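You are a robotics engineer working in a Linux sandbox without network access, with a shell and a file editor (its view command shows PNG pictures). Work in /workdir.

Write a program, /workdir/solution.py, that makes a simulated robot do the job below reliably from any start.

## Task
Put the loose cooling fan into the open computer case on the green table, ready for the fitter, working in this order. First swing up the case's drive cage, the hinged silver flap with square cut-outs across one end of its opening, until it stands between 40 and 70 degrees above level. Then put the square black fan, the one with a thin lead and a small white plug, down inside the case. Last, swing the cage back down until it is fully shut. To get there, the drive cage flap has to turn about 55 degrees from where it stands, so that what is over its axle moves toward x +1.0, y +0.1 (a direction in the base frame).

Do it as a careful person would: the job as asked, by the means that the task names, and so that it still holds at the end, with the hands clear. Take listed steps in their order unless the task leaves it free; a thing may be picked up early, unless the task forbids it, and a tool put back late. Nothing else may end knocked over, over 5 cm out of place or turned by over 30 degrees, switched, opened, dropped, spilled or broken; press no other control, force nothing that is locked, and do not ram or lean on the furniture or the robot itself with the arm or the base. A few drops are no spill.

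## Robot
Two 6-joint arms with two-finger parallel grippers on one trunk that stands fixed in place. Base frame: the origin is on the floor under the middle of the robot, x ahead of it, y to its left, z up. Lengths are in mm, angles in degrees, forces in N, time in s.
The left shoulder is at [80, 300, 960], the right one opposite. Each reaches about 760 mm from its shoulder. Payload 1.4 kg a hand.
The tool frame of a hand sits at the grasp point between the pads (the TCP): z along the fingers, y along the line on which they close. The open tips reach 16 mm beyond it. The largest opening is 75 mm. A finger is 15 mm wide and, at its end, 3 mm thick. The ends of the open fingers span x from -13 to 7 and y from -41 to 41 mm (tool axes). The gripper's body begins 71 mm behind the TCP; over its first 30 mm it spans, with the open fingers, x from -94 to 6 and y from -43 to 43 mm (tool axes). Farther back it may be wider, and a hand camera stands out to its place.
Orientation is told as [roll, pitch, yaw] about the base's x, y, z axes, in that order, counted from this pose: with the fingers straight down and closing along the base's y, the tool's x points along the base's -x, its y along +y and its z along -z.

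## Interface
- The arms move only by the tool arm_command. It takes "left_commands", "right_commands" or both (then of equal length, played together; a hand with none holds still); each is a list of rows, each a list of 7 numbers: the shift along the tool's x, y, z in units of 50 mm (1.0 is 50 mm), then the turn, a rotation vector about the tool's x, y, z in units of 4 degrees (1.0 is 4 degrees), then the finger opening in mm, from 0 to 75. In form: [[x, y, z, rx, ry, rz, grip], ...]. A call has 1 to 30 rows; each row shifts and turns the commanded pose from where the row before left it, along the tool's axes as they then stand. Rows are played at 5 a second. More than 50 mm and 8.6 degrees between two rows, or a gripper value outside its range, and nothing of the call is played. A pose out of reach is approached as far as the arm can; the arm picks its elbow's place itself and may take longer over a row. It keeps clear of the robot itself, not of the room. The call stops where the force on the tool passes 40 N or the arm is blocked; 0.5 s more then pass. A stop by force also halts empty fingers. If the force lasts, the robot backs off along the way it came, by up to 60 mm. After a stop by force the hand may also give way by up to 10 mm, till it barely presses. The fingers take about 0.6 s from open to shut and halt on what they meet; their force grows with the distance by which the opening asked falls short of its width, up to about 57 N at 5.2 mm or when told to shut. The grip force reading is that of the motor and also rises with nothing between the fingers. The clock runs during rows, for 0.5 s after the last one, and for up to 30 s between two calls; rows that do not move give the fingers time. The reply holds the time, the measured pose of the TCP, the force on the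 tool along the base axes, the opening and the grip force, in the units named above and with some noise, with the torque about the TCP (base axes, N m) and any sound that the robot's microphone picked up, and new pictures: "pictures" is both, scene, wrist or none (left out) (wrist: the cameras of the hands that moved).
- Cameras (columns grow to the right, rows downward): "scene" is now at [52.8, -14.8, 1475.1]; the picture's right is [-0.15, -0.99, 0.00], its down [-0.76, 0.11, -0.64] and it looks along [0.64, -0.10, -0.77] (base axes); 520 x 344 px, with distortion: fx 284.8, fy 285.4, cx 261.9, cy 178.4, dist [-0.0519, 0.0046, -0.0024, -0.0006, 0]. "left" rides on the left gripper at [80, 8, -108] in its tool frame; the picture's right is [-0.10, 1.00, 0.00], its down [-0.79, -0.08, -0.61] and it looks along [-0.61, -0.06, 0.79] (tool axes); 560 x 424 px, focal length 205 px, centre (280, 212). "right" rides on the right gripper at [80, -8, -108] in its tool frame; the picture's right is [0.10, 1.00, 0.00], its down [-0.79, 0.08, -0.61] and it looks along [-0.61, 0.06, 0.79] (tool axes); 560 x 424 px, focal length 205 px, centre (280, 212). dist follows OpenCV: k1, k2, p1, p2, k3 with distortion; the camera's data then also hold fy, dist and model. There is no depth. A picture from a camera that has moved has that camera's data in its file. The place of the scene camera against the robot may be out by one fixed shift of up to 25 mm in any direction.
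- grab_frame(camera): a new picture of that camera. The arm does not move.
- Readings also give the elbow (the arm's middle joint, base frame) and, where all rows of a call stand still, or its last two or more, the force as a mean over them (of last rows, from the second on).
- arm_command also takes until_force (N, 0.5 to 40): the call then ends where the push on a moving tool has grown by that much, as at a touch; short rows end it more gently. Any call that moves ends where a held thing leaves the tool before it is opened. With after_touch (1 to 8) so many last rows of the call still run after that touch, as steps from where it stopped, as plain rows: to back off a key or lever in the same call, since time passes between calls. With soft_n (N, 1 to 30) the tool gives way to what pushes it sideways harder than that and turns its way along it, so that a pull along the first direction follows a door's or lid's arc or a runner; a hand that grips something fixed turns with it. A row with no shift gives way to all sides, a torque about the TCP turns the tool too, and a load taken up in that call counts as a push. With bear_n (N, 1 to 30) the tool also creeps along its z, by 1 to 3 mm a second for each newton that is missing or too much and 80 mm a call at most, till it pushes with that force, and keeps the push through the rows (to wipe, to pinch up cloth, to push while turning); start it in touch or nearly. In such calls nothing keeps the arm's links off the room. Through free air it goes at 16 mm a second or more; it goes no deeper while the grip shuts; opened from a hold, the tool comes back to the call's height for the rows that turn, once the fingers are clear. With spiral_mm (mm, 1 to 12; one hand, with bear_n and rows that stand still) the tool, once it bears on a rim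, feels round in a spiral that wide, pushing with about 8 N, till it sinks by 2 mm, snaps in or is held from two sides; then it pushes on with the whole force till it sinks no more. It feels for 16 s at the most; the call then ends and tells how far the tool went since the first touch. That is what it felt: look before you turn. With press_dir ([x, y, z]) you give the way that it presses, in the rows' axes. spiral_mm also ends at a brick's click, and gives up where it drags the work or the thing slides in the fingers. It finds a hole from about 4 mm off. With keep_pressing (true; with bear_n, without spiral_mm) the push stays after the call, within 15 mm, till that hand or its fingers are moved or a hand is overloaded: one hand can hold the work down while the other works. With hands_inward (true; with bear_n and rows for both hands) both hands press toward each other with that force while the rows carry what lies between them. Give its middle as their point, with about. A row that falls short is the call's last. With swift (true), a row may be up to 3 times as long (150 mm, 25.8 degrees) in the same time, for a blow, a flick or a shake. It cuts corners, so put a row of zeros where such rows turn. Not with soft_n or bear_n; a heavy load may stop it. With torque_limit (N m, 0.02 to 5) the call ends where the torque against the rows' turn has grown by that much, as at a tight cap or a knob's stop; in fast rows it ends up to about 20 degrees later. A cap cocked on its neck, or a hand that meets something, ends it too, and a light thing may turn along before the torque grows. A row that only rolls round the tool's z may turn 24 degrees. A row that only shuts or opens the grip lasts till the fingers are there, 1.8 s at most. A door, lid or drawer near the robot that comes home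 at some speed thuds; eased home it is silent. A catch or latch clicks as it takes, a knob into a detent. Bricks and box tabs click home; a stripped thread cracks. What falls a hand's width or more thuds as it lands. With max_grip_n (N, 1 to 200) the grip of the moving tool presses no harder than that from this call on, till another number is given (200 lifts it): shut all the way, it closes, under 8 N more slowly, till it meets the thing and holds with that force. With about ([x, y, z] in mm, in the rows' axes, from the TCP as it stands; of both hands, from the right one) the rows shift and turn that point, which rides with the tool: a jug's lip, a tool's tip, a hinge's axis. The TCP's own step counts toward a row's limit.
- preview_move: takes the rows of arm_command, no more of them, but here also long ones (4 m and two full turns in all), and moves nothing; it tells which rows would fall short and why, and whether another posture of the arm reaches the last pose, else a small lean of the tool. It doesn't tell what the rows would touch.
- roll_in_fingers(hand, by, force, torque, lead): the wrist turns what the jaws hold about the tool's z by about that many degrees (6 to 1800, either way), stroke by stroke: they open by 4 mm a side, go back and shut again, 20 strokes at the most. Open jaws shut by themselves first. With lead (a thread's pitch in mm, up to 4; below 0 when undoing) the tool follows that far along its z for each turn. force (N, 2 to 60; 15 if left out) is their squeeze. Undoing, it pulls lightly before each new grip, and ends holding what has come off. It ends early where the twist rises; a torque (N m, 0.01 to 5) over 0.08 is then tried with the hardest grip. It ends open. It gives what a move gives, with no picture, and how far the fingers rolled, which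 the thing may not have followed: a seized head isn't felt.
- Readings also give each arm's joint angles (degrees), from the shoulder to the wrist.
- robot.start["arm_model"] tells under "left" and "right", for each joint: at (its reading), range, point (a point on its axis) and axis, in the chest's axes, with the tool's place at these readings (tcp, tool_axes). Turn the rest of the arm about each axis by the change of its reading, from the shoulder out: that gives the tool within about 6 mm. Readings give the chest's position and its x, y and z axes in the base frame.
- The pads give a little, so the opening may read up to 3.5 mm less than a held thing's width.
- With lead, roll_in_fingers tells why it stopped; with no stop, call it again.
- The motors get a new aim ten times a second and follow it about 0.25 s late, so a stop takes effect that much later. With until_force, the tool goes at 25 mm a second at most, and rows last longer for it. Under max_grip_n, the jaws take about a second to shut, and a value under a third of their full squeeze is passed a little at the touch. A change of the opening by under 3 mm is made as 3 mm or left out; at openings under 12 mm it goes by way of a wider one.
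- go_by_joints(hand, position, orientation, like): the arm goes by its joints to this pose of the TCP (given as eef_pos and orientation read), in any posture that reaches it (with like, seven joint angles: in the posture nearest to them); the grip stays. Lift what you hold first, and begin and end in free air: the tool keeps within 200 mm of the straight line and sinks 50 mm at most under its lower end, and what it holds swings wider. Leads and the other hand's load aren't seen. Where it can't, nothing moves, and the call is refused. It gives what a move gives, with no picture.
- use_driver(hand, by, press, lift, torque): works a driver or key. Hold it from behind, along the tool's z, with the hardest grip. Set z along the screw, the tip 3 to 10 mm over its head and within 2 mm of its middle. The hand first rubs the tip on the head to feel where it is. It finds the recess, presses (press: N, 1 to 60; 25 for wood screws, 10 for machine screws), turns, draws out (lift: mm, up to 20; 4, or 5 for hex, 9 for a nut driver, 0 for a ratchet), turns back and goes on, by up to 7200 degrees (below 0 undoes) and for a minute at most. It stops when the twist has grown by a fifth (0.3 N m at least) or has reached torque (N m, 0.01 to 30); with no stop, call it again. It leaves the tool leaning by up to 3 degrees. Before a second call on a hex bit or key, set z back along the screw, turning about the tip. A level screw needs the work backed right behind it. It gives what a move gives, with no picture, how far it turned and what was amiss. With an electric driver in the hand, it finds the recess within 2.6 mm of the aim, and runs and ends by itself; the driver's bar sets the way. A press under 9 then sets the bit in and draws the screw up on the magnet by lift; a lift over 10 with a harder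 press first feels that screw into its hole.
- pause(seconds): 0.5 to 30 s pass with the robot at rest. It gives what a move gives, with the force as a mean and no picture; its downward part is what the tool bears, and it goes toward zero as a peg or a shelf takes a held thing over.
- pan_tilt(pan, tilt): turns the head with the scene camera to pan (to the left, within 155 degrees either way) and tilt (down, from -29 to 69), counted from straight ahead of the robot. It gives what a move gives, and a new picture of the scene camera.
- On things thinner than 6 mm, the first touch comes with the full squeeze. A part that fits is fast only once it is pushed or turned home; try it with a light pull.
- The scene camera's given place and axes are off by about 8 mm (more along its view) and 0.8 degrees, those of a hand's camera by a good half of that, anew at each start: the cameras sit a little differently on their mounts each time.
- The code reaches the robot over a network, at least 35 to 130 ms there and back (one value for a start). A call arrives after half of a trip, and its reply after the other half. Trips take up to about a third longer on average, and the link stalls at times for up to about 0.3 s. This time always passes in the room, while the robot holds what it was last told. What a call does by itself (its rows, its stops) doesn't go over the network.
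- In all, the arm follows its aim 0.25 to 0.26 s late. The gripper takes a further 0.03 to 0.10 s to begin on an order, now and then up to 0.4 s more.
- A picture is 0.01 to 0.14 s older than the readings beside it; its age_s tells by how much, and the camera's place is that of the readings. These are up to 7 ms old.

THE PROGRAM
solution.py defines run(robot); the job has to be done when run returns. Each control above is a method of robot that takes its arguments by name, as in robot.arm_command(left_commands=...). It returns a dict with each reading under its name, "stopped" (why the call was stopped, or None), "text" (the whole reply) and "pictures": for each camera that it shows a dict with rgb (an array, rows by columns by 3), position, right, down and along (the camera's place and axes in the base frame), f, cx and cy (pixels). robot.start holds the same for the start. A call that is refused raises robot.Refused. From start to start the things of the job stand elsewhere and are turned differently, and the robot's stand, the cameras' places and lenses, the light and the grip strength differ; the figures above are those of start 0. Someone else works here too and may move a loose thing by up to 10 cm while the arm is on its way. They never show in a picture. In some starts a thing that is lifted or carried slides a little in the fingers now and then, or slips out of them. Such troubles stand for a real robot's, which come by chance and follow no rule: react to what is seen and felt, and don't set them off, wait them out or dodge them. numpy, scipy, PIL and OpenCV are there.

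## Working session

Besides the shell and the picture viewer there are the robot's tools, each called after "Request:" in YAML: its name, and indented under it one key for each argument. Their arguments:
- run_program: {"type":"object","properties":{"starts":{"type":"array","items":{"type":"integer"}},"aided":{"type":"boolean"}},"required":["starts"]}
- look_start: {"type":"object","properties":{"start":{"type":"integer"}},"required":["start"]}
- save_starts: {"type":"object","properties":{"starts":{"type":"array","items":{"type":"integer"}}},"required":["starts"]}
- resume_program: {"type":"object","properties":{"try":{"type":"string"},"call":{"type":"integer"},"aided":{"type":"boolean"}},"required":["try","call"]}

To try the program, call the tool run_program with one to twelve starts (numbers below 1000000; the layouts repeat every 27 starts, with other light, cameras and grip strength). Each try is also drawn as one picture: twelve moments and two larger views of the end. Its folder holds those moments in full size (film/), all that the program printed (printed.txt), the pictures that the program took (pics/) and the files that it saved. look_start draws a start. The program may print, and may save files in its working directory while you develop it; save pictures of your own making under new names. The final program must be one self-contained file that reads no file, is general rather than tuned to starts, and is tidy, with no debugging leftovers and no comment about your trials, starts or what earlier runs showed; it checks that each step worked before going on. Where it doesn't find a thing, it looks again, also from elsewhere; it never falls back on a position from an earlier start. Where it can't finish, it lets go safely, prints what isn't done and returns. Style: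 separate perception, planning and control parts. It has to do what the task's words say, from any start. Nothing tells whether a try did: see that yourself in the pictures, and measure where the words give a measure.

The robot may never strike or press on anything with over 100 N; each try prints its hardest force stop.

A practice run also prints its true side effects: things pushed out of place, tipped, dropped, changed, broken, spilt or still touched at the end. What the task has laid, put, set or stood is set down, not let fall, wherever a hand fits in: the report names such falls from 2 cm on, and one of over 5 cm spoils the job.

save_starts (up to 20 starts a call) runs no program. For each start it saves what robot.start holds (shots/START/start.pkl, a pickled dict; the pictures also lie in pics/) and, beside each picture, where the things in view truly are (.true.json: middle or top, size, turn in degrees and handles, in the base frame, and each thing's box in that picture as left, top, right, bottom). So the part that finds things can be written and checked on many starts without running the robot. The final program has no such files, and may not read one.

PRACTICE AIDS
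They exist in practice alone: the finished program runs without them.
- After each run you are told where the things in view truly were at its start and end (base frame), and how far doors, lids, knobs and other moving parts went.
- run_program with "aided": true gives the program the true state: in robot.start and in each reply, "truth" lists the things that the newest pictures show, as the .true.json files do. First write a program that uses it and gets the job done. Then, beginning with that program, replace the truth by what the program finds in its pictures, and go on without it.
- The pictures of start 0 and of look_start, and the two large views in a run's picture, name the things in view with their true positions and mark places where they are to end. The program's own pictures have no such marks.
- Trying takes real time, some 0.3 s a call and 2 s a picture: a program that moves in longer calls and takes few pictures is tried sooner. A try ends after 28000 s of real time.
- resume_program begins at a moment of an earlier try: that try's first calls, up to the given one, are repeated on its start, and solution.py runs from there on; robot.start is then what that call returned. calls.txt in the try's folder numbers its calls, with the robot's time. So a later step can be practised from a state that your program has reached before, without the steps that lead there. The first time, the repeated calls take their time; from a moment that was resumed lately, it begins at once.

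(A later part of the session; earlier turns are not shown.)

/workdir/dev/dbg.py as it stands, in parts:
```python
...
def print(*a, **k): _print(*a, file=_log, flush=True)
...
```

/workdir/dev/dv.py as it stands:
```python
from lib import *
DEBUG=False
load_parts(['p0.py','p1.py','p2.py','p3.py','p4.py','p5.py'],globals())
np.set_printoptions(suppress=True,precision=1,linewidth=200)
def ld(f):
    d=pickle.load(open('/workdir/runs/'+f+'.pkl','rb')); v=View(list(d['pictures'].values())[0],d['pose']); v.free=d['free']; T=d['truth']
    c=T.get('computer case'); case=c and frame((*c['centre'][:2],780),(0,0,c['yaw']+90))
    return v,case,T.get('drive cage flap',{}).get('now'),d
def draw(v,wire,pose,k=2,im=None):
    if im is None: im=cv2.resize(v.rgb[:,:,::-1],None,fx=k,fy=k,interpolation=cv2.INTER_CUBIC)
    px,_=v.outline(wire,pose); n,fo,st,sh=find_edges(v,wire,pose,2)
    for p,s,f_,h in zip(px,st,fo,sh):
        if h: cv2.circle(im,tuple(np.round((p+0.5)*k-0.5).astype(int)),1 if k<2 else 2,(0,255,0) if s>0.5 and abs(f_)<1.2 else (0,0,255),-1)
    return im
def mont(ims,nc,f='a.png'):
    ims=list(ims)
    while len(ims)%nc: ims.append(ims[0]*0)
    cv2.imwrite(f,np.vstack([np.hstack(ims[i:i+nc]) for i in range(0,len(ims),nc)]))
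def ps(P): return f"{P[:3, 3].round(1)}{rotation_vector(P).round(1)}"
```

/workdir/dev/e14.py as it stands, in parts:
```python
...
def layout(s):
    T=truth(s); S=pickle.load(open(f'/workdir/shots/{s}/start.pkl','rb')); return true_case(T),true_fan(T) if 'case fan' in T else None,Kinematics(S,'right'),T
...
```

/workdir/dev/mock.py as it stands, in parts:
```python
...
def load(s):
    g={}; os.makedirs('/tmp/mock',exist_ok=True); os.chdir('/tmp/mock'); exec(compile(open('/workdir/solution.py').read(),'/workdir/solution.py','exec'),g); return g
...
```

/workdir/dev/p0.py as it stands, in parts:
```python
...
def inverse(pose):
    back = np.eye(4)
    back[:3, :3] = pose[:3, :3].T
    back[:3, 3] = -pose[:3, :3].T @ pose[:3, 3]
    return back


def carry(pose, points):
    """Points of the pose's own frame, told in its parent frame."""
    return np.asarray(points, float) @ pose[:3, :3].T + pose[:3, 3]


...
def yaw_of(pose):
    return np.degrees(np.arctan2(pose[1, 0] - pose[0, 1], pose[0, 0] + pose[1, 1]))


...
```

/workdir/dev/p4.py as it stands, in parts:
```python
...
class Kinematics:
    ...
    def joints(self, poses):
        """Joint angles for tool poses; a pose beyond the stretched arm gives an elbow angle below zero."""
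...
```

```bash
cd /workdir/dev; cat p2.py p3.py
```

```text
class Wire:
    """Points on a thing's edges, each with the edge's direction and the side that is brighter."""

    def __init__(self, points, tangents, signs):
        self.points, self.tangents, self.signs = points, tangents, signs

    @classmethod
    def from_lines(cls, lines, spacing):
        """Each line is (corners, sign); sign 1: brighter to the left of its run, -1: right, 0: either."""
        points, tangents, signs = [], [], []
        for corners, sign in lines:
            corners = np.array(corners, float)
            for start, end in zip(corners, corners[1:]):
                count = max(1, round(np.linalg.norm(end - start) / spacing))
                points += [start + (end - start) * (i + 0.5) / count for i in range(count)]
                tangents += [unit(end - start)] * count
                signs += [sign] * count
        return cls(np.array(points), np.array(tangents), np.array(signs, float))

    def moved(self, pose):
        return Wire(carry(pose, self.points), self.tangents @ pose[:3, :3].T, self.signs)

    def part(self, chosen):
        return Wire(self.points[chosen], self.tangents[chosen], self.signs[chosen])

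    def __add__(self, other):
        return Wire(np.vstack([self.points, other.points]), np.vstack([self.tangents, other.tangents]),
                    np.concatenate([self.signs, other.signs]))


class View:
    """One picture with its camera and the pixels that nothing known covers."""

    def __init__(self, picture, pose=None):
        self.rgb = np.ascontiguousarray(picture["rgb"])
        self.pose = self.stated_pose(picture) if pose is None else pose
        self.focal = np.array([picture["f"], picture.get("fy", picture["f"])])
        self.centre = np.array([picture["cx"], picture["cy"]]) - 0.5
        self.lens = np.array(picture.get("dist", np.zeros(5)), float)
        grey = self.rgb.astype(np.float32).mean(axis=2)
        self.tone = cv2.GaussianBlur(np.log(grey + 0.25 * grey.mean()), (0, 0), 0.7)
        self.free = np.zeros(grey.shape, np.uint8)
        self.free[3:-3, 3:-3] = 1

    @staticmethod
    def stated_pose(picture):
        pose = frame(picture["position"])
        axes = np.array([picture["right"], picture["down"], picture["along"]]).T
        pose[:3, :3] = Rotation.from_matrix(axes).as_matrix()
        return pose

    def pixels(self, local):
        """Where points given in the camera's frame show."""
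        depth = np.maximum(local[..., 2], 1.0)
        a, b = local[..., 0] / depth, local[..., 1] / depth
        k1, k2, p1, p2, k3 = self.lens
        r2 = np.minimum(a * a + b * b, 2.5)
        radial = 1 + r2 * (k1 + r2 * (k2 + r2 * k3))
        column = a * radial + 2 * p1 * a * b + p2 * (r2 + 2 * a * a)
        row = b * radial + 2 * p2 * a * b + p1 * (r2 + 2 * b * b)
        return np.clip(np.stack([column, row], -1) * self.focal + self.centre, -9000, 9000)

    def project(self, points):
        return self.pixels(carry(inverse(self.pose), points))

    def cover(self, points, margin=3):
        """Marks the convex outline of these points as covered."""
        hull = cv2.convexHull(np.round(self.project(points)).astype(np.int32))
        cv2.fillConvexPoly(self.free, hull, 0)
        cv2.polylines(self.free, [hull], True, 0, 2 * margin + 1)

    @staticmethod
    def sample(image, pixels, method=cv2.INTER_LINEAR):
        grid = pixels.reshape(len(pixels), -1, 2).astype(np.float32)
        return cv2.remap(image, grid, None, method).reshape(pixels.shape[:-1] + image.shape[2:])

    def shows(self, pixels):
        return self.sample(self.free, pixels, cv2.INTER_NEAREST) > 0

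    def outline(self, wire, poses):
        """Pixels of the wire's points at one or many poses, and normals toward the left of each run."""
        local = inverse(self.pose) @ poses
        axes = np.swapaxes(local[..., :3, :3], -1, -2)
        points = wire.points @ axes + local[..., None, :3, 3]
        pixels = self.pixels(points)
        along = unit(self.pixels(points + wire.tangents @ axes) - pixels)
        return pixels, np.stack([along[..., 1], -along[..., 0]], -1)


@dataclass
class Fit:
    pose: np.ndarray
    hits: float
    shown: int

    @property
    def share(self):
        return self.hits / max(self.shown, 1)

    @property
    def merit(self):
        return self.hits - 0.4 * self.shown


def contrast_scores(view, wire, poses, blur):
    """For each pose, how well the picture steps in brightness across the wire's edges."""
    tone = cv2.GaussianBlur(view.tone, (0, 0), blur)
    scores = []
    for batch in np.array_split(poses, len(poses) // 1000 + 1):
        pixels, normals = view.outline(wire, batch)
        left, right = pixels + 1.2 * blur * normals, pixels - 1.2 * blur * normals
        step = np.tanh((view.sample(tone, left) - view.sample(tone, right)) / 0.4)
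        step = np.where(wire.signs == 0, 0.5 * np.abs(step), wire.signs * step)
        scores.append((step * (view.shows(left) & view.shows(right))).sum(axis=1))
    return np.concatenate(scores)


def find_edges(view, wire, pose, reach):
    """Seeks the picture's edge across each wire point: normals, offsets, strengths and what shows."""
    pixels, normals = view.outline(wire, pose)
    offsets = np.arange(-reach - 1, reach + 1.1, 0.5)
    line = pixels[:, None] + offsets[:, None] * normals[:, None]
    along = normals[:, None, ::-1] * (1, -1)
    profile = sum(view.sample(view.tone, line + side * along) for side in (-1, 0, 1)) / 3
    slope = profile[:, 2:] - profile[:, :-2]
    slope = np.where(wire.signs[:, None] == 0, np.abs(slope), wire.signs[:, None] * slope)
    before, middle, after = slope[:, :-2], slope[:, 1:-1], slope[:, 2:]
    offsets = offsets[2:-2]
    peak = (middle >= before) & (middle > after) & (middle > 0.02) & view.shows(line[:, 2:-2])
    merit = peak * np.tanh(middle / 0.2) * np.exp(-(offsets / reach) ** 2)
    best = np.arange(len(pixels)), merit.argmax(axis=1)
    bend = np.minimum(before[best] - 2 * middle[best] + after[best], -1e-6)
    found = offsets[best[1]] + np.clip(0.25 * (before[best] - after[best]) / bend, -0.25, 0.25)
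    shown = view.shows(pixels)
    return normals, found, shown * peak[best] * np.tanh(middle[best] / 0.08), shown


def refine(view, wire, pose, prior, reaches=(8, 6, 4, 3, 2, 2)):
    """Draws the wire onto the picture's edges, held loosely to the prior."""
    for reach in reaches:
        normals, found, strength, _ = find_edges(view, wire, pose, reach)
        state = prior.state_of(pose)
        pixels = view.project(carry(pose, wire.points))
        nudged = [view.project(carry(prior.pose_at(state + step), wire.points)) for step in np.eye(6) * 0.01]
        rates = np.stack([((moved - pixels) * normals).sum(axis=1) for moved in nudged], axis=1) / 0.01
        change = np.zeros(6)
        for _ in range(4):
            weight = 0.5 * strength / (1 + ((found - rates @ change) / (0.4 * reach)) ** 2) ** 2
            weighted = rates.T * weight / (0.4 * reach) ** 2
            change = np.linalg.solve(weighted @ rates + np.eye(6), weighted @ found - state)
        pose = prior.pose_at(state + change)
    return judge(view, wire, pose)


def judge(view, wire, pose):
    _, found, strength, shown = find_edges(view, wire, pose, 2)
    return Fit(pose, float((strength * np.exp(-(found / 1.2) ** 2)).sum()), int(shown.sum()))


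class Prior:
    """Where a thing is expected, and by how much it may be shifted and turned about a pivot frame."""

    def __init__(self, pose, pivot, shift, turn):
        self.pivot, self.rest = pivot, inverse(pivot) @ pose
        self.spread = np.concatenate([np.broadcast_to(shift, 3), np.broadcast_to(turn, 3)]).astype(float)

    def pose_at(self, state):
        step = state * self.spread
        return self.pivot @ frame(step[:3], step[3:]) @ self.rest

    def poses_at(self, states):
        steps = states * self.spread
        return self.pivot @ frames(steps[:, :3], steps[:, 3:]) @ self.rest

    def state_of(self, pose):
        step = inverse(self.pivot) @ pose @ inverse(self.rest)
        return np.concatenate([step[:3, 3], rotation_vector(step)]) / self.spread


def distinct(outlines, scores, apart, count):
    """The best-scoring outlines that lie at least so many pixels from each better one."""
    left, chosen = np.argsort(-scores), []
    while len(left) and len(chosen) < count:
        chosen.append(left[0])
        left = left[np.abs(outlines[left] - outlines[left[0]]).mean(axis=1) > apart]
    return chosen


def search(view, wire, prior, blurs=(6, 4, 2.5), count=4000, kept=16):
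    """The best fit within the prior: many poses are scored, the good ones varied, the best refined."""
    chance = np.random.default_rng(0)
    sparse = wire.part(slice(None, None, max(1, len(wire.points) // 150)))
    pixels, normals = view.outline(sparse, prior.pose_at(np.zeros(6)))
    marks = view.shows(pixels)
    if marks.sum() < 10:
        return Fit(prior.pose_at(np.zeros(6)), 0, 0)
    states, spread = np.zeros((1, 6)), 1.0
    for blur in blurs:
        varied = np.repeat(states, count // len(states), axis=0)
        states = np.vstack([states, varied + spread * chance.normal(size=varied.shape)])
        poses = prior.poses_at(states)
        scores = contrast_scores(view, sparse, poses, blur) - 0.15 * (states ** 2).sum(axis=1)
        offsets = (view.outline(sparse.part(marks), poses)[0] * normals[marks]).sum(axis=2)
        states = states[distinct(offsets, scores, 0.5 * blur, 3 * kept)]
        spread *= 0.4
    fits = [refine(view, wire, prior.pose_at(state), prior) for state in states[:kept]]
    best = max(fits, key=lambda fit: fit.merit)
    return refine(view, wire, best.pose, prior, (3, 2, 2))


GOOD_FIT = 0.6


def flap_wire(angle, spacing):
    """The edges that show of the flap when it is lifted by the angle, in the case's frame."""
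    return Wire.from_lines(FLAP_LINES if angle < 20 else RAISED_FLAP_LINES, spacing).moved(flap_pose(angle))


def case_wire(angle, spacing):
    """The case's edges, and the flap's if its angle is known."""
    wire = Wire.from_lines(CASE_LINES, spacing)
    return wire if angle is None else wire + flap_wire(angle, spacing)


def spot_case(view, angle):
    """Seeks the case all over the table."""
    grid = lattice(range(330, 950, 14), range(-600, 601, 14), [TABLE_HEIGHT], [0], [0], range(-36, 37, 6))
    poses = frames(grid[:, :3], grid[:, 3:])
    scores = contrast_scores(view, case_wire(angle, 30), poses, 2.5)
    fits = []
    for _ in range(3):
        pose = poses[scores.argmax()]
        prior = Prior(pose, pose @ frame((0, 0, RIM_HEIGHT)), (12, 12, 15), (1, 1, 3))
        fits.append(search(view, case_wire(angle, 8), prior, blurs=(2.5, 1.5), count=2000, kept=6))
        scores[np.linalg.norm(poses[:, :3, 3] - pose[:3, 3], axis=1) < 30] = -np.inf
    return max(fits, key=lambda fit: fit.merit)


def fit_case(view, case, angle, shift):
    """Fits the case in a hand camera's view; the camera may be off by about this shift and a few degrees."""
    return search(view, case_wire(angle, 6), Prior(case, frame(view.pose[:3, 3]), shift, 3), count=6000, kept=20)


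def measure_flap(view, case):
    """The flap's angle and the share of its edges that the view bears out."""
    fits = {angle: judge(view, flap_wire(angle, 5), case) for angle in np.arange(-1, 96, 0.5)}
    angle = max(fits, key=lambda angle: fits[angle].merit)
    return max(angle, 0), fits[angle].share


def spot_fans(view, height):
    """Places on the green table where something dark of the fan's size lies, the likeliest first."""
    cell = 4
    grid = np.stack(np.meshgrid(np.arange(200, 950, cell), np.arange(-750, 750, cell), indexing="ij"), -1)
    points = np.dstack([grid, np.full(grid.shape[:2], height + 18)])
    pixels = view.project(points)
    shown = view.shows(pixels) & (carry(inverse(view.pose), points)[..., 2] > 20)
    red, green, blue = np.moveaxis(view.sample(cv2.blur(view.rgb, (3, 3)).astype(np.float32), pixels), -1, 0)
    table = shown & (green > 1.15 * red + 3) & (np.abs(blue - green) < 0.25 * green)
    if table.sum() < 200:
        return []
    light = np.percentile(green[table], 70)
    table &= green > 0.5 * light
    dark = shown & ~table & (np.maximum(red, blue) < 0.65 * light)
    radius = cell * np.hypot(*np.mgrid[-20:21, -20:21])
    disc, ring = radius < 38, (radius > 62) & (radius < 80)

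    def share(mask, area):
        return cv2.filter2D(mask.astype(np.float32), -1, (area / area.sum()).astype(np.float32))

    scores = share(dark, disc) / np.maximum(share(shown, disc), 0.75)
    scores *= share(table, ring) / np.maximum(share(shown, ring), 0.5)
    spots = []
    while len(spots) < 3 and scores.max() > 0.35:
        best = grid[np.unravel_index(scores.argmax(), scores.shape)]
        if DEBUG: print('   spot', best, scores.max().round(2))
        spots.append(frame((*best, TABLE_HEIGHT)))
        scores[np.linalg.norm(grid - best, axis=-1) < 70] = 0
    return spots


def fit_fan(view, near, shift, turn):
    """Fits the fan's edges near a pose, which may be off by about this shift and these turns."""
    return search(view, Wire.from_lines(FAN_LINES, 3), Prior(near, near, shift, turn))


def confirm_fan(view, spot):
    """The fan's pose on the table if the view shows it from close by, at the spot or elsewhere; else None."""
    for near in spot_fans(view, TABLE_HEIGHT) + [spot]:
        if gap(view.pose, near)[0] < 340:
            fits = [fit_fan(view, near @ turn_z(yaw), 12, (2.5, 2.5, 15)) for yaw in (-30, 0, 30)]
            fit = max(fits, key=lambda fit: fit.merit)
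            if DEBUG: print('  fan fit', len(_views), round(fit.share, 2), fit.shown, ps(fit.pose), round(gap(view.pose, near)[0]))
            if fit.share > GOOD_FIT and fit.shown > 100:
                return fit.pose
    return None


def floor_picture(view, case):
    """The log colours of the case's floor, 2 mm to a cell as if seen from above; NaN where it doesn't show."""
    points = lattice(range(-160, 140, 2), range(-170, 70, 2), [35]).reshape(150, 120, 3)
    pixels = view.project(carry(case, points))
    colours = cv2.GaussianBlur(view.sample(view.rgb.astype(np.float32), pixels), (0, 0), 1.2)
    return np.where(view.shows(pixels)[..., None], np.log(colours + 0.25 * colours.mean()), np.nan)


def fan_has_come(before, after):
    """Whether a solid patch of nearly the fan's size differs between two pictures of the case's floor."""
    change = after - before
    changed = np.linalg.norm(change - np.nanmedian(change, axis=(0, 1)), axis=2) > 0.3
    if DEBUG: print('change', ndimage.uniform_filter(changed.astype(float), 30, mode="constant").max().round(2))
    return ndimage.uniform_filter(changed.astype(float), 30, mode="constant").max() > 0.6


def fit_fingers(view, opening):
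    """Fits the fingers' outline in a view whose pose is given in the tool frame."""
    wire = Wire.from_lines(finger_lines(opening), 2)
    return search(view, wire, Prior(np.eye(4), view.pose, (4, 4, 6), 0.4), blurs=(4, 2.5, 1.5), kept=8)
```

```bash
cd /workdir/dev; cat dbg.py x4.py e10.py; ls ../runs | tail -12; ls ../runs/$(ls ../runs | tail -1)
```

```text
import pickle
np.set_printoptions(suppress=True, linewidth=200)
def tr(rep): return {t['name']: t for t in rep.get('truth', [])}
def keep(name, x): pickle.dump(x, open(name + '.pkl', 'wb'))
def st(h, tag='', goal=None):
    T = tr(h.reply); g = h.aim if goal is None else goal
    f = T.get('case fan', {})
    print(tag, h.reply['clock'], 'p', h.pose[:3, 3].round(1), 'err', (h.pose[:3, 3] - g[:3, 3]).round(1), rotation_vector(h.pose @ inverse(g)).round(1), 'F', h.reply[h.side + '_force'], 'w', h.opening, h.reply[h.side + '_grip_force'],
          '| fan', f.get('centre'), f.get('yaw'), f.get('tilt'), 'rotor', T.get('fan rotor', {}).get('now'), 'flap', T.get('drive cage flap', {}).get('now'), h.reply['stopped'] or '')
def true_fan(T): f = T['case fan']; return frame((*f['centre'][:2], f['foot_top_z'][1] - 25), (0, 0, f['yaw']))
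def true_case(T): f = T['computer case']; return frame((*f['centre'][:2], 780), (0, 0, f['yaw'] + 90))
def go(h, goal, **k):
    assert h.arm.slack(h.arm.joints(goal[None]))[0] > 0, h.arm.joints(goal[None])
    return h.move(h.arm.sweep(h.aim, goal), **k)
DEBUG = True
_log = open("log.txt", "w"); _print = print
def print(*a, **k): _print(*a, file=_log, flush=True)
_views = []
def note_view(h, view):
    _views.append(1); keep('v%02d' % len(_views), dict(pictures={h.side: h.reply['pictures'][h.side]}, pose=view.pose, free=view.free, tool=h.pose, truth=tr(h.reply), opening=h.opening))
def note_scene(reply, view):
    _views.append(1); keep('v%02d' % len(_views), dict(pictures={'scene': reply['pictures']['scene']}, pose=view.pose, free=view.free, truth=tr(reply)))
def ps(P): return f"{P[:3, 3].round(1)}{rotation_vector(P).round(1)}"
def flap_now(h): return tr(h.reply).get('drive cage flap', {}).get('now')
_j = open('joints.txt', 'w')
def note_reply(h):
    a, p = h.arm.joints(np.array([h.aim, h.pose])); _print(int(h.side == 'right'), h.reply['clock'], int(bool(h.reply['stopped'])), h.opening, *a.round(3), *p.round(3), *h.reply[h.side + '_force'], file=_j, flush=True)
    t = h.reply['text']
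    for w in ('thud', 'click', 'sound', 'short', 'reach'):
        for line in t.split('\n'):
            if w in line.lower(): print('  TEXT', h.reply['clock'], line[:160])
def fan_truth(h):
    T = tr(h.reply); f = T.get('case fan'); p = T.get('fan plug')
    return (f"true {f['centre']} y{f['yaw']} t{f['tilt']}" if f else '') + (f" plug {p['centre']}" if p else '')
_case = []
def held_truth(job):
    h = job.right; grasp = h.grasp; T = tr(h.reply); f = T.get('case fan'); p = T.get('fan plug'); F = inverse(job.case) @ h.pose @ inverse(grasp)
    if 'computer case' in T: _case[:] = [true_case(T)]
    s = f"fan {carry(F, FAN_MIDDLE).round()} t{np.degrees(np.arccos(F[2, 2])):.0f}"
    if f and _case: s += f" true {carry(inverse(_case[0]), f['centre']).round()} t{f['tilt']}"
    if p and _case: s += f" plug {carry(inverse(_case[0]), p['centre']).round()}"
    return s
def note_carry(job, pose, free):
    h = job.right; m = fan_middle(job.case, h.pose, h.grasp)
    print('   carry', h.reply['clock'], m.round(), 'err', (h.pose - pose)[:3, 3].round(), 'lag', round(gap(h.pose, h.aim)[0]), 'w', h.opening, '' if free else 'HELD')


def grip_pose(angle, radius, lean):
    pose = FINGERS_DOWN @ turn_y(lean)
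    tips = carry(pose, FINGERTIP)
    lowest = tips[tips[:, 2].argmin()]
    middle = tips.mean(axis=0) + min(1, abs(lean) / 20) * (lowest - tips.mean(axis=0))
    return turn_z(angle) @ shifted(pose, (-middle[0], -radius, ROTOR_TOP - lowest[2]))

def sag(h, fan_in_hand, angle):
    h.grasp = None; v = h.look(); near = h.pose @ fan_in_hand
    fit = fit_fan(v, near, 4, 4); d = turn_z(-angle) @ inverse(near) @ fit.pose @ turn_z(angle)
    return f"({fit.share:.2f} x{d[0, 3]:.1f} z{carry(d, (0, -39, 23))[2] - 23:.1f} r{rotation_vector(d)[0]:.1f} w{h.opening})"

def press(h, goal, tech, along, wide):
    if tech == 'old':
        h.settle(shifted(goal, (0, 0, 6))); h.move([shifted(h.aim, (0, 0, -18))], 3)
    elif tech == 'back':
        g = shifted(goal, 6 * along)
        h.follow([shifted(g, (0, 0, z)) for z in (15, 11, 8, 5)], 10); h.follow([shifted(g, (0, 0, -12))], 3)
    elif tech.startswith('bear'):
        g = shifted(goal, 4 * along)
        h.follow([shifted(g, (0, 0, z)) for z in (15, 11, 8, 5)], 10)
        d = h.arm.trim[:3, :3] @ h.aim[:3, :3].T @ np.array([0, 0, -1.])
        h.wait(8, bear_n=float(tech[4:]), press_dir=[float(x) for x in d])
        s = f"{(h.pose - goal)[:3, 3].round(1)} F{h.reply['right_force']}"
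        h.wait(6, grip=0, bear_n=float(tech[4:]), press_dir=[float(x) for x in d]); h.aim = h.pose
        print('   reply', h.reply['text'][:400].replace('\n', ' | '))
        return s
    s = f"{(h.pose - goal)[:3, 3].round(1)} {(h.aim - h.pose)[:3, 3].round(0)}"
    h.wait(5, grip=0)
    return s

def trials(robot, plan, home=None):
    job = Job(robot); job.clear_view(); job.find_case(); h = job.right
    fan = job.find_fan(); home = fan[:3, 3] if home is None else np.array([*home, fan[2, 3]])
    for kind, lean, tech in plan:
        radius, first, wide = (39, 0, 20) if kind == 'wall' else (47, 45, 36)
        cost = lambda a: strain(h.arm, np.array([shifted(fan @ grip_pose(a, radius, lean), (0, 0, z)) for z in (-10, 50)]), hand_balls(40), job.solids[:-1]).sum()
        angle = min(range(first, 360, 90), key=cost)
        if cost(angle) > 100: print('X', kind, lean, tech, 'unreachable'); continue
        grasp = grip_pose(angle, radius, lean)
        h.travel(shifted(fan @ grasp, (0, 0, 45)), job.solids, grip=40)
        for height, shift in ((40, 10), (20, 4)):
            h.settle(shifted(fan @ grasp, (0, 0, height)))
            fit = fit_fan(h.look(), fan, shift, 2.5); fan = fit.pose
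        if fit.share < 0.5: print('X no fit'); return
        h.wait(3, grip=wide)
        along = np.cross((fan @ grasp)[:3, 1], (0, 0, 1)); along *= np.sign(along @ (fan @ grasp)[:3, 0])
        s = press(h, fan @ grasp, tech, along, wide); t0 = h.reply['clock']
        s += f' w{h.opening}'
        h.move([shifted(h.aim, (0, 0, 25))], 8)
        goal = shifted(fan @ grasp, (home - fan[:3, 3]) * (1, 1, 0))
        if strain(h.arm, np.array([shifted(goal, (0, 0, z)) for z in (-10, 55)]), hand_balls(40), job.solids[:-1]).sum() > 100: goal = fan @ grasp
        way = [shifted(fan @ grasp, (0, 0, 35))] + [shifted(goal, (0, 0, z)) for z in (35, 50) * 7]
        for k, pose in enumerate(way):
            if h.opening < 0.5 or not h.follow([pose], 8) or h.opening < 0.5:
                s += f" LOST at {k} t={h.reply['clock'] - t0:.0f}"; break
            if k in (0, 14): s += ' ' + sag(h, inverse(grasp), angle)
        else:
            h.follow([shifted(goal, (0, 0, z)) for z in (20, 10, 5, -3)], 8); fan = goal @ inverse(grasp)
        print('X', kind, lean, tech, s)
        h.wait(5, grip=wide); h.move([h.pose]); p = h.pose; h.follow([shifted(p, (0, 0, 15)), shifted(p, (0, 0, 30))], 10)
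        fan = confirm_fan(h.look(), upright(fan))
        if fan is None:
            job.park(h); fan = job.find_fan()
        if fan is None: print('X gone'); return

def run(robot):
    trials(robot, [('wall', -25, 'old'), ('corner', -25, 'back'), ('corner', -12, 'back'), ('corner', -3, 'back'), ('wall', -25, 'bear4'), ('wall', -25, 'back'), ('wall', -12, 'old'),
                   ('corner', -25, 'back'), ('corner', -12, 'back'), ('corner', -3, 'back'), ('wall', -25, 'bear8'), ('wall', -25, 'old')], home=(450, -160))
from dv import *
import sys
r=sys.argv[1]
ims=[]
for i in sys.argv[2:]:
    v,case,fl,d=ld(f'{r}/v{int(i):02d}')
    im=v.rgb[:,:,::-1].copy(); im=cv2.resize(im,(560,424))
    im=(255*(im/255.)**0.7).astype(np.uint8)
    cv2.putText(im,i,(5,20),0,0.7,(0,255,255),2)
    ims.append(im)
mont(ims,3)
019_start61
020_start55
021_start55
022_start55
022_start56
022_start59
023_start55
023_start57
023_start59
023_start61
024_start55
025_start56
calls.txt
film
film.png
joints.txt
log.txt
pics
printed.txt
solution.py
v01.pkl
v02.pkl
v03.pkl
v04.pkl
v05.pkl
v06.pkl
v07.pkl
v08.pkl
v09.pkl
v10.pkl
v11.pkl
v12.pkl
v13.pkl
v14.pkl
v15.pkl
v16.pkl
v17.pkl
v18.pkl
v19.pkl
v20.pkl
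v21.pkl
v22.pkl
v23.pkl
v24.pkl
v25.pkl
v26.pkl
v27.pkl
v28.pkl
v29.pkl
v30.pkl
v31.pkl
v32.pkl
v33.pkl
v34.pkl
v35.pkl
v36.pkl
v37.pkl
v38.pkl
v39.pkl
v40.pkl
v41.pkl
v42.pkl
v43.pkl
v44.pkl
v45.pkl
v46.pkl
v47.pkl
v48.pkl
v49.pkl
v50.pkl
v51.pkl
v52.pkl
v53.pkl
v54.pkl
v55.pkl
v56.pkl
```

```bash
cd /workdir/dev; grep "^X" ../runs/025_start56/log.txt; cat dv.py; python3 e10.py 025_start56 5 6 7 8 9 10
```

```text
X wall -25 old [ 4.1  2.3 -0.8] [ -4.  -2. -10.] w1.3 (0.80 x-5.1 z-0.0 r-1.5 w1.3) LOST at 8 t=16
X corner -25 back [ 3.   0.8 -0.8] [ -9.   2. -13.] w0.0 LOST at 0 t=1
X corner -12 back [-3.8  3.4 -0.9] [ -2.  -1. -14.] w17.6 (0.79 x0.8 z0.5 r-1.0 w17.6) (0.80 x1.0 z0.4 r-1.0 w17.6)
X corner -3 back [-0.3 -4.8 -0.4] [ -2.  -2. -11.] w17.8 (0.83 x3.3 z0.1 r-0.0 w17.8) (0.82 x3.4 z0.0 r-0.1 w17.6)
X wall -25 bear4 [ 5.7  0.9 -2.2] F[-0.1, -0.2, 4.4] w1.3 (0.76 x-6.0 z-0.5 r-9.8 w1.0) LOST at 1 t=6
X wall -25 back [-0.3  5.9 -0.8] [ -3.  -0. -15.] w1.3 (0.69 x1.3 z1.6 r-1.2 w1.3) (0.64 x4.5 z0.8 r-3.9 w1.3)
X wall -12 old [ 4.6  1.3 -0.5] [ -7.  -2. -18.] w1.3 (0.80 x-5.7 z0.4 r-1.1 w1.3) (0.80 x-5.6 z0.3 r-2.7 w1.3)
X corner -25 back [-0.3 -2.2 -0.4] [ -5.  -3. -18.] w17.8 (0.72 x-0.5 z0.5 r-0.2 w17.8) (0.75 x-0.2 z0.3 r-0.1 w17.8)
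X corner -12 back [-4.6  1.5 -1. ] [ -2.   1. -15.] w0.0 LOST at 0 t=1
X corner -3 back [-4.4  2.5 -0.7] [ -3.   1. -16.] w17.8 (0.82 x1.6 z0.2 r-0.6 w17.8) LOST at 1 t=6
X wall -25 bear8 [-1.5  4.6 -0.5] F[-0.9, -0.5, 7.6] w1.3 (0.71 x2.4 z1.5 r-0.2 w1.3) (0.66 x4.9 z1.5 r-2.9 w1.3)
X wall -25 old [ 6.6  4.  -1. ] [-4. -4.  5.] w1.3 (0.77 x-7.9 z0.1 r-1.0 w1.3) (0.76 x-7.7 z0.1 r-2.5 w1.3)
from lib import *
DEBUG=False
load_parts(['p0.py','p1.py','p2.py','p3.py','p4.py','p5.py'],globals())
np.set_printoptions(suppress=True,precision=1,linewidth=200)
def ld(f):
    d=pickle.load(open('/workdir/runs/'+f+'.pkl','rb')); v=View(list(d['pictures'].values())[0],d['pose']); v.free=d['free']; T=d['truth']
    c=T.get('computer case'); case=c and frame((*c['centre'][:2],780),(0,0,c['yaw']+90))
    return v,case,T.get('drive cage flap',{}).get('now'),d
def draw(v,wire,pose,k=2,im=None):
    if im is None: im=cv2.resize(v.rgb[:,:,::-1],None,fx=k,fy=k,interpolation=cv2.INTER_CUBIC)
    px,_=v.outline(wire,pose); n,fo,st,sh=find_edges(v,wire,pose,2)
    for p,s,f_,h in zip(px,st,fo,sh):
        if h: cv2.circle(im,tuple(np.round((p+0.5)*k-0.5).astype(int)),1 if k<2 else 2,(0,255,0) if s>0.5 and abs(f_)<1.2 else (0,0,255),-1)
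    return im
def mont(ims,nc,f='a.png'):
    ims=list(ims)
    while len(ims)%nc: ims.append(ims[0]*0)
    cv2.imwrite(f,np.vstack([np.hstack(ims[i:i+nc]) for i in range(0,len(ims),nc)]))
def ps(P): return f"{P[:3, 3].round(1)}{rotation_vector(P).round(1)}"
```

View /workdir/dev/a.png

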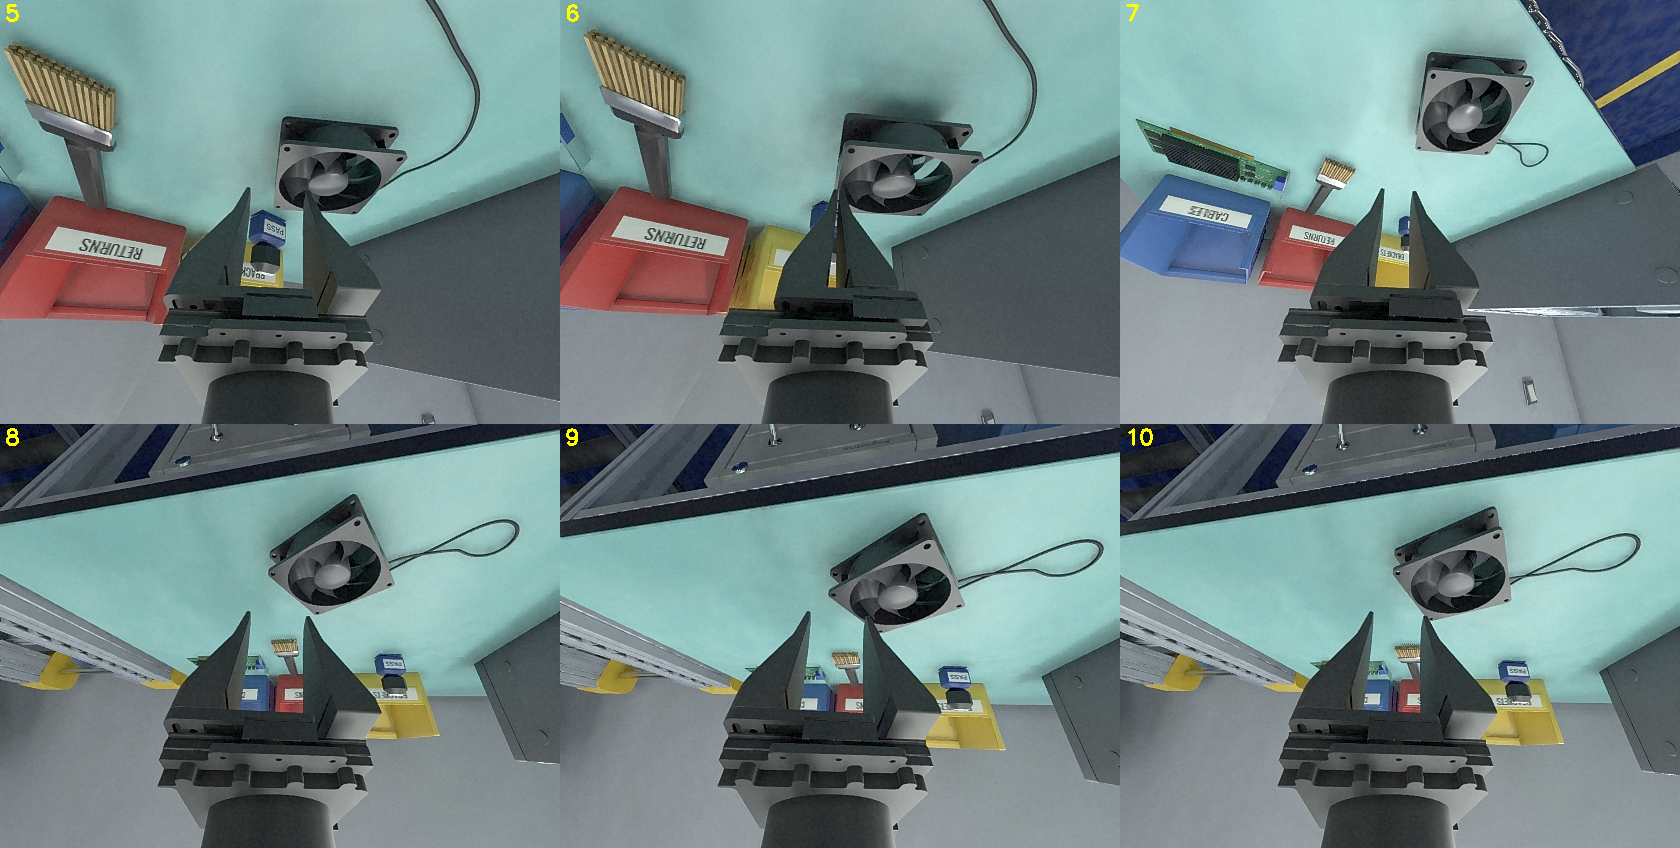

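```bash
cd /workdir/dev; python3 - <<'E'
import json,glob
f=sorted(glob.glob('/workdir/shots/*/pics/*scene*.true.json'))[0]
for t in json.load(open(f)):
    if 'fan' in t['name']: print(t)
E
cat e14.py | head -30
python3 - <<'E'
import numpy as np
a=np.loadtxt('/workdir/runs/025_start56/joints.txt')
w=a[:,3]; t=a[:,1]
i=np.where((w>17)&(w<18.5))[0]
segs=np.split(i,np.where(np.diff(i)>1)[0]+1)
for s in segs: print(t[s[0]], t[s[-1]], w[s[0]:s[-1]+3])
E
```

```text
from lib import *
import time,sys
load_parts(['p0.py','p1.py','p2.py','p4.py','p5.py'],globals()); DEBUG=False
def truth(s):
    T={}
    for c in ['scene','right','left']:
        for t in json.load(open(f'/workdir/shots/{s}/pics/000_{c}.true.json'))['things']: T.setdefault(t['name'],t)
    return T
def true_fan(T): f = T['case fan']; return frame((*f['centre'][:2], 780), (0, 0, f['yaw']))
def true_case(T): f = T['computer case']; return frame((*f['centre'][:2], 780), (0, 0, f['yaw'] + 90))
def layout(s):
    T=truth(s); S=pickle.load(open(f'/workdir/shots/{s}/start.pkl','rb')); return true_case(T),true_fan(T) if 'case fan' in T else None,Kinematics(S,'right'),T
if __name__=='__main__':
  for s in range(27):
    C,F,K,T=layout(s)
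    if F is None: print(s,'nofan'); continue
    g=plan_grasp(K,F,C,57)
    if g is None: print(s,'nograsp'); continue
    H=RIM_HEIGHT+LEAD_HANG
    wu,cu=way_up(K,F@g,g,case_solids(C,57)+[table_solid(F)],H-12)
    wi,ci=way_in(K,C,57,g,H)
    f=lambda P:(carry(inverse(C)@P@inverse(g),FAN_MIDDLE).round().astype(int).tolist(),round(np.degrees(np.arccos((P@inverse(g))[2,2]))))
    cl=clearances(K.balls(np.array(wi),loaded_balls(g)),case_solids(C,57)).min(axis=0)
    print(s,C[:2,3].round(),'fan',f(F@g)[0][:2],'up',round(cu),f(wu[-1]),'in',round(ci),f(wi[0]),f(wi[-1]),'slack',K.slack(K.joints(np.array(wi))).min().round(),'clear',cl.min().round())
122.0 147.2 [17.6 17.6 17.6 17.6 17.6 17.6 17.6 17.6 17.6 17.6 17.6 17.6 17.6 17.6
 17.6 17.6 17.6 17.6 17.6 17.6 17.6 17.6 17.6 35.7 35.7]
178.5 203.7 [17.8 17.8 17.8 17.8 17.8 17.8 17.8 17.8 17.8 17.8 17.8 17.8 17.8 17.8
 17.8 17.6 17.6 17.6 17.6 17.6 17.6 17.6 17.8 35.8 35.8]
379.9 405.3 [17.8 17.8 17.8 17.8 17.8 17.8 17.8 17.8 17.8 17.8 17.8 17.8 17.8 17.8
 17.8 17.8 17.8 17.8 17.8 17.8 17.8 17.8 17.8 35.8 35.8]
465.0 468.8 [17.8 17.8 17.8 17.8  0.  36. ]Traceback (most recent call last):
  File "<stdin>", line 4, in <module>
TypeError: string indices must be integers, not 'str'
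```

```bash
cd /workdir/dev; python3 - <<'E'
import json,glob
f=sorted(glob.glob('/workdir/shots/*/pics/*scene*.true.json'))[0]
for t in json.load(open(f))['things']:
    if 'fan' in t['name']: print(t)
from e14 import *
for s in range(27):
    C,F,K,T=layout(s)
    if F is None: print(s,'nofan'); continue
    print(s,'case',C[:2,3].round(),round(yaw_of(C)),'fan',F[:2,3].round(),round(yaw_of(F)),'r',round(np.linalg.norm(F[:2,3]-K.root[:2])),'in case frame',carry(inverse(C),F[:3,3])[:2].round(), 'place r',round(np.linalg.norm(carry(C,(-55,-115,0))[:2]-K.root[:2])))
E
awk '$2>460 && $2<472' ../runs/025_start56/joints.txt | cut -d' ' -f2-4,17-19
```

```text
{'name': 'case fan', 'centre': [552.0, -289.0, 792.0], 'size': [80.0, 80.0, 25.0], 'yaw': 179.0, 'tilt': 0, 'foot_top_z': [780.0, 805.0], 'box': [308, 169, 341, 195]}
{'name': 'power supply fan rotor', 'centre': [475.0, 138.0, 883.0], 'moves': 'turns', 'axis': [0.99, 0.15, 0.0], 'pivot': [460.0, 136.0, 883.0], 'now': 0.0, 'shut_open': [0.0, 360.0], 'box': [161, 195, 187, 211]}
{'name': 'fan rotor', 'centre': [552.0, -289.0, 794.0], 'moves': 'turns', 'axis': [0.0, 0.0, 1.0], 'pivot': [552.0, -289.0, 780.0], 'now': -1.8, 'shut_open': [0.0, 360.0], 'box': [313, 170, 330, 188]}
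{'name': 'fan plug', 'centre': [569.0, -354.0, 783.0], 'size': [8.0, 5.0, 13.0], 'yaw': 178.0, 'tilt': 89, 'foot_top_z': [780.0, 786.0]}
{'name': 'fan lead', 'centre': [591.0, -271.0, 794.0], 'corners': [[569.0, -347.0, 783.0], [606.0, -216.0, 795.0], [593.0, -216.0, 785.0], [569.0, -347.0, 783.0]], 'top_z': 806.0, 'box': [296, 166, 338, 178]}
{'name': 'processor fan rotor', 'centre': [590.0, 11.0, 844.0], 'moves': 'turns', 'axis': [0.0, 0.0, 1.0], 'pivot': [590.0, 11.0, 830.0], 'now': -0.0, 'shut_open': [0.0, 360.0], 'box': [212, 160, 236, 177]}
0 case [657.  42.] 8 fan [ 552. -289.] 179 r 492 in case frame [-150. -313.] place r 600
1 case [656.  99.] 4 fan [ 535. -217.] -17 r 482 in case frame [-143. -307.] place r 617
2 case [522. 309.] 5 fan [564. -46.] -151 r 564 in case frame [  11. -357.] place r 643
3 case [685.  82.] 0 fan [ 597. -178.] 169 r 551 in case frame [ -88. -260.] place r 630
4 case [645. 125.] -1 fan [ 611. -174.] 124 r 565 in case frame [ -29. -300.] place r 613
5 case [685.  82.] 0 fan [ 664. -275.] -43 r 605 in case frame [ -21. -357.] place r 630
6 case [550. 303.] -7 fan [579.   2.] 121 r 601 in case frame [  65. -295.] place r 650
7 case [685.  82.] 0 fan [ 565. -172.] -61 r 521 in case frame [-120. -254.] place r 629
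8 case [678.  35.] 1 fan [ 556. -230.] 118 r 501 in case frame [-127. -263.] place r 606
9 case [635.  82.] 0 fan [ 583. -299.] 7 r 523 in case frame [ -52. -381.] place r 584
10 case [685.  82.] 0 fan [ 562. -203.] -123 r 511 in case frame [-123. -285.] place r 629
11 case [685.  82.] 0 fan [ 667. -295.] -168 r 607 in case frame [ -18. -377.] place r 629
12 case [654. 133.] -5 fan [ 670. -184.] -55 r 621 in case frame [  44. -314.] place r 620
13 case [628. 153.] 7 fan [ 600. -128.] -122 r 567 in case frame [ -62. -275.] place r 623
14 case [635.  32.] 0 fan [ 494. -224.] 27 r 441 in case frame [-141. -256.] place r 564
15 case [635.  82.] 0 fan [ 490. -212.] 120 r 439 in case frame [-145. -294.] place r 585
16 case [645. 146.] -2 fan [ 518. -163.] -137 r 478 in case frame [-116. -313.] place r 623
17 case [534. 305.] -4 fan [ 586. -117.] 92 r 557 in case frame [  81. -417.] place r 643
18 case [685. 132.] 0 fan [ 676. -173.] -58 r 629 in case frame [  -9. -305.] place r 652
19 case [676. 145.] -1 fan [ 600. -161.] 49 r 557 in case frame [ -71. -307.] place r 649
20 case [685.  82.] 0 fan [ 681. -243.] -39 r 624 in case frame [  -4. -325.] place r 629
21 case [649.  68.] -2 fan [ 631. -270.] 178 r 572 in case frame [  -6. -338.] place r 588
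22 case [668.  71.] 1 fan [ 526. -285.] 95 r 466 in case frame [-148. -353.] place r 611
23 case [667. 115.] 0 fan [ 677. -320.] -159 r 618 in case frame [  10. -435.] place r 629
24 case [681. 169.] -3 fan [ 630. -125.] 68 r 596 in case frame [ -36. -296.] place r 664
25 case [635.  82.] 0 fan [ 539. -208.] 143 r 488 in case frame [ -96. -290.] place r 584
26 case [635. 132.] 0 fan [ 589. -122.] 74 r 558 in case frame [ -46. -254.] place r 609
460.4 0 36.0 2.6 0.4 1.2
461.2 0 36.0 -1.6 -0.9 1.1
463.2 0 35.8 1.7 0.7 7.7
465.0 0 17.8 1.9 1.2 6.3
466.4 0 17.8 -4.9 -1.2 -2.2
468.0 0 17.8 4.9 1.7 -2.7
468.8 0 17.8 1.2 0.5 -2.8
471.3 1 0.0 -0.7 0.7 -0.3
```

```bash
cd /workdir/runs; grep -h "STOPPED" 019_*/log.txt 02*/log.txt | cut -c1-110 | sed 's/\[.*//' | sort | uniq -c; for d in 019_start55 019_start56 019_start59; do echo == $d; grep -v TEXT $d/log.txt | grep -B3 "w 0.[0-4]\|STOPPED right" | grep "carry\|pinched\|STOPPED" | cut -c1-130; done
```

```text
      3 STOPPED right stopped in row 1 (right hand): the held thing left the tool; the commanded pose is now the measu
      1 STOPPED right stopped in row 10 (right hand): the held thing left the tool; the commanded pose is now the meas
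      1 STOPPED right stopped in row 11 (right hand): the force on the tool passed its limit at 45 N (the readings are
      1 STOPPED right stopped in row 14 (right hand): the arm was blocked (arm near the robot's body); the commanded p
      1 STOPPED right stopped in row 14 (right hand): the arm was blocked (hand on something outside); the commanded p
      2 STOPPED right stopped in row 2 (right hand): the held thing left the tool; the commanded pose is now the measu
      1 STOPPED right stopped in row 20 (right hand): the arm was blocked (hand on something outside); the commanded p
      2 STOPPED right stopped in row 3 (right hand): the held thing left the tool; the commanded pose is now the measu
      2 STOPPED right stopped in row 4 (right hand): the arm was blocked (hand on something outside); the commanded po
      1 STOPPED right stopped in row 4 (right hand): the held thing left the tool; the commanded pose is now the measu
      1 STOPPED right stopped in row 5 (right hand): the force on the tool passed its limit at 46 N (the readings are 
      6 STOPPED right stopped in row 5 (right hand): the held thing left the tool; the commanded pose is now the measu
      2 STOPPED right stopped in row 6 (right hand): the held thing left the tool; the commanded pose is now the measu
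== 019_start55
pinched 1.4 [ 3.1  2.  -1.3] [ -3.4  -2.2 -17.4]
STOPPED right stopped in row 5 (right hand): the held thing left the tool; the commanded pose is now the measured one [5.5, -0.2, 
   carry 102.6 [-105. -304.   41.] err [-8.  0. -7.] lag 0 w 0.0 HELD
   carry 165.9 [ -90. -310.   52.] err [0. 0. 1.] lag 2 w 1.4 
   carry 167.5 [ -78. -313.   80.] err [ -2.  -2. -11.] lag 10 w 1.4 
STOPPED right stopped in row 5 (right hand): the held thing left the tool; the commanded pose is now the measured one [-1.3, -0.3,
   carry 169.4 [ -75. -311.  131.] err [ 1.  0. -2.] lag 0 w 0.0 HELD
== 019_start56
pinched 1.3 [ 7.6  6.8 -1. ] [ -7.6  -8.4 -19.3]
STOPPED right stopped in row 5 (right hand): the held thing left the tool; the commanded pose is now the measured one [1.1, 0.8, 0
   carry 109.2 [ -11. -358.   37.] err [-0. -7. -7.] lag 0 w 0.0 HELD
== 019_start59
   carry 119.8 [ -67. -358.  383.] err [-2.  0.  4.] lag 7 w 1.4 
   carry 121.2 [ -64. -357.  422.] err [1. 1. 2.] lag 5 w 1.4 
STOPPED right stopped in row 5 (right hand): the held thing left the tool; the commanded pose is now the measured one [0.1, 1.1, 0
   carry 123.7 [ -60. -315.  417.] err [ -3. -12.   4.] lag 0 w 0.0 HELD
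```

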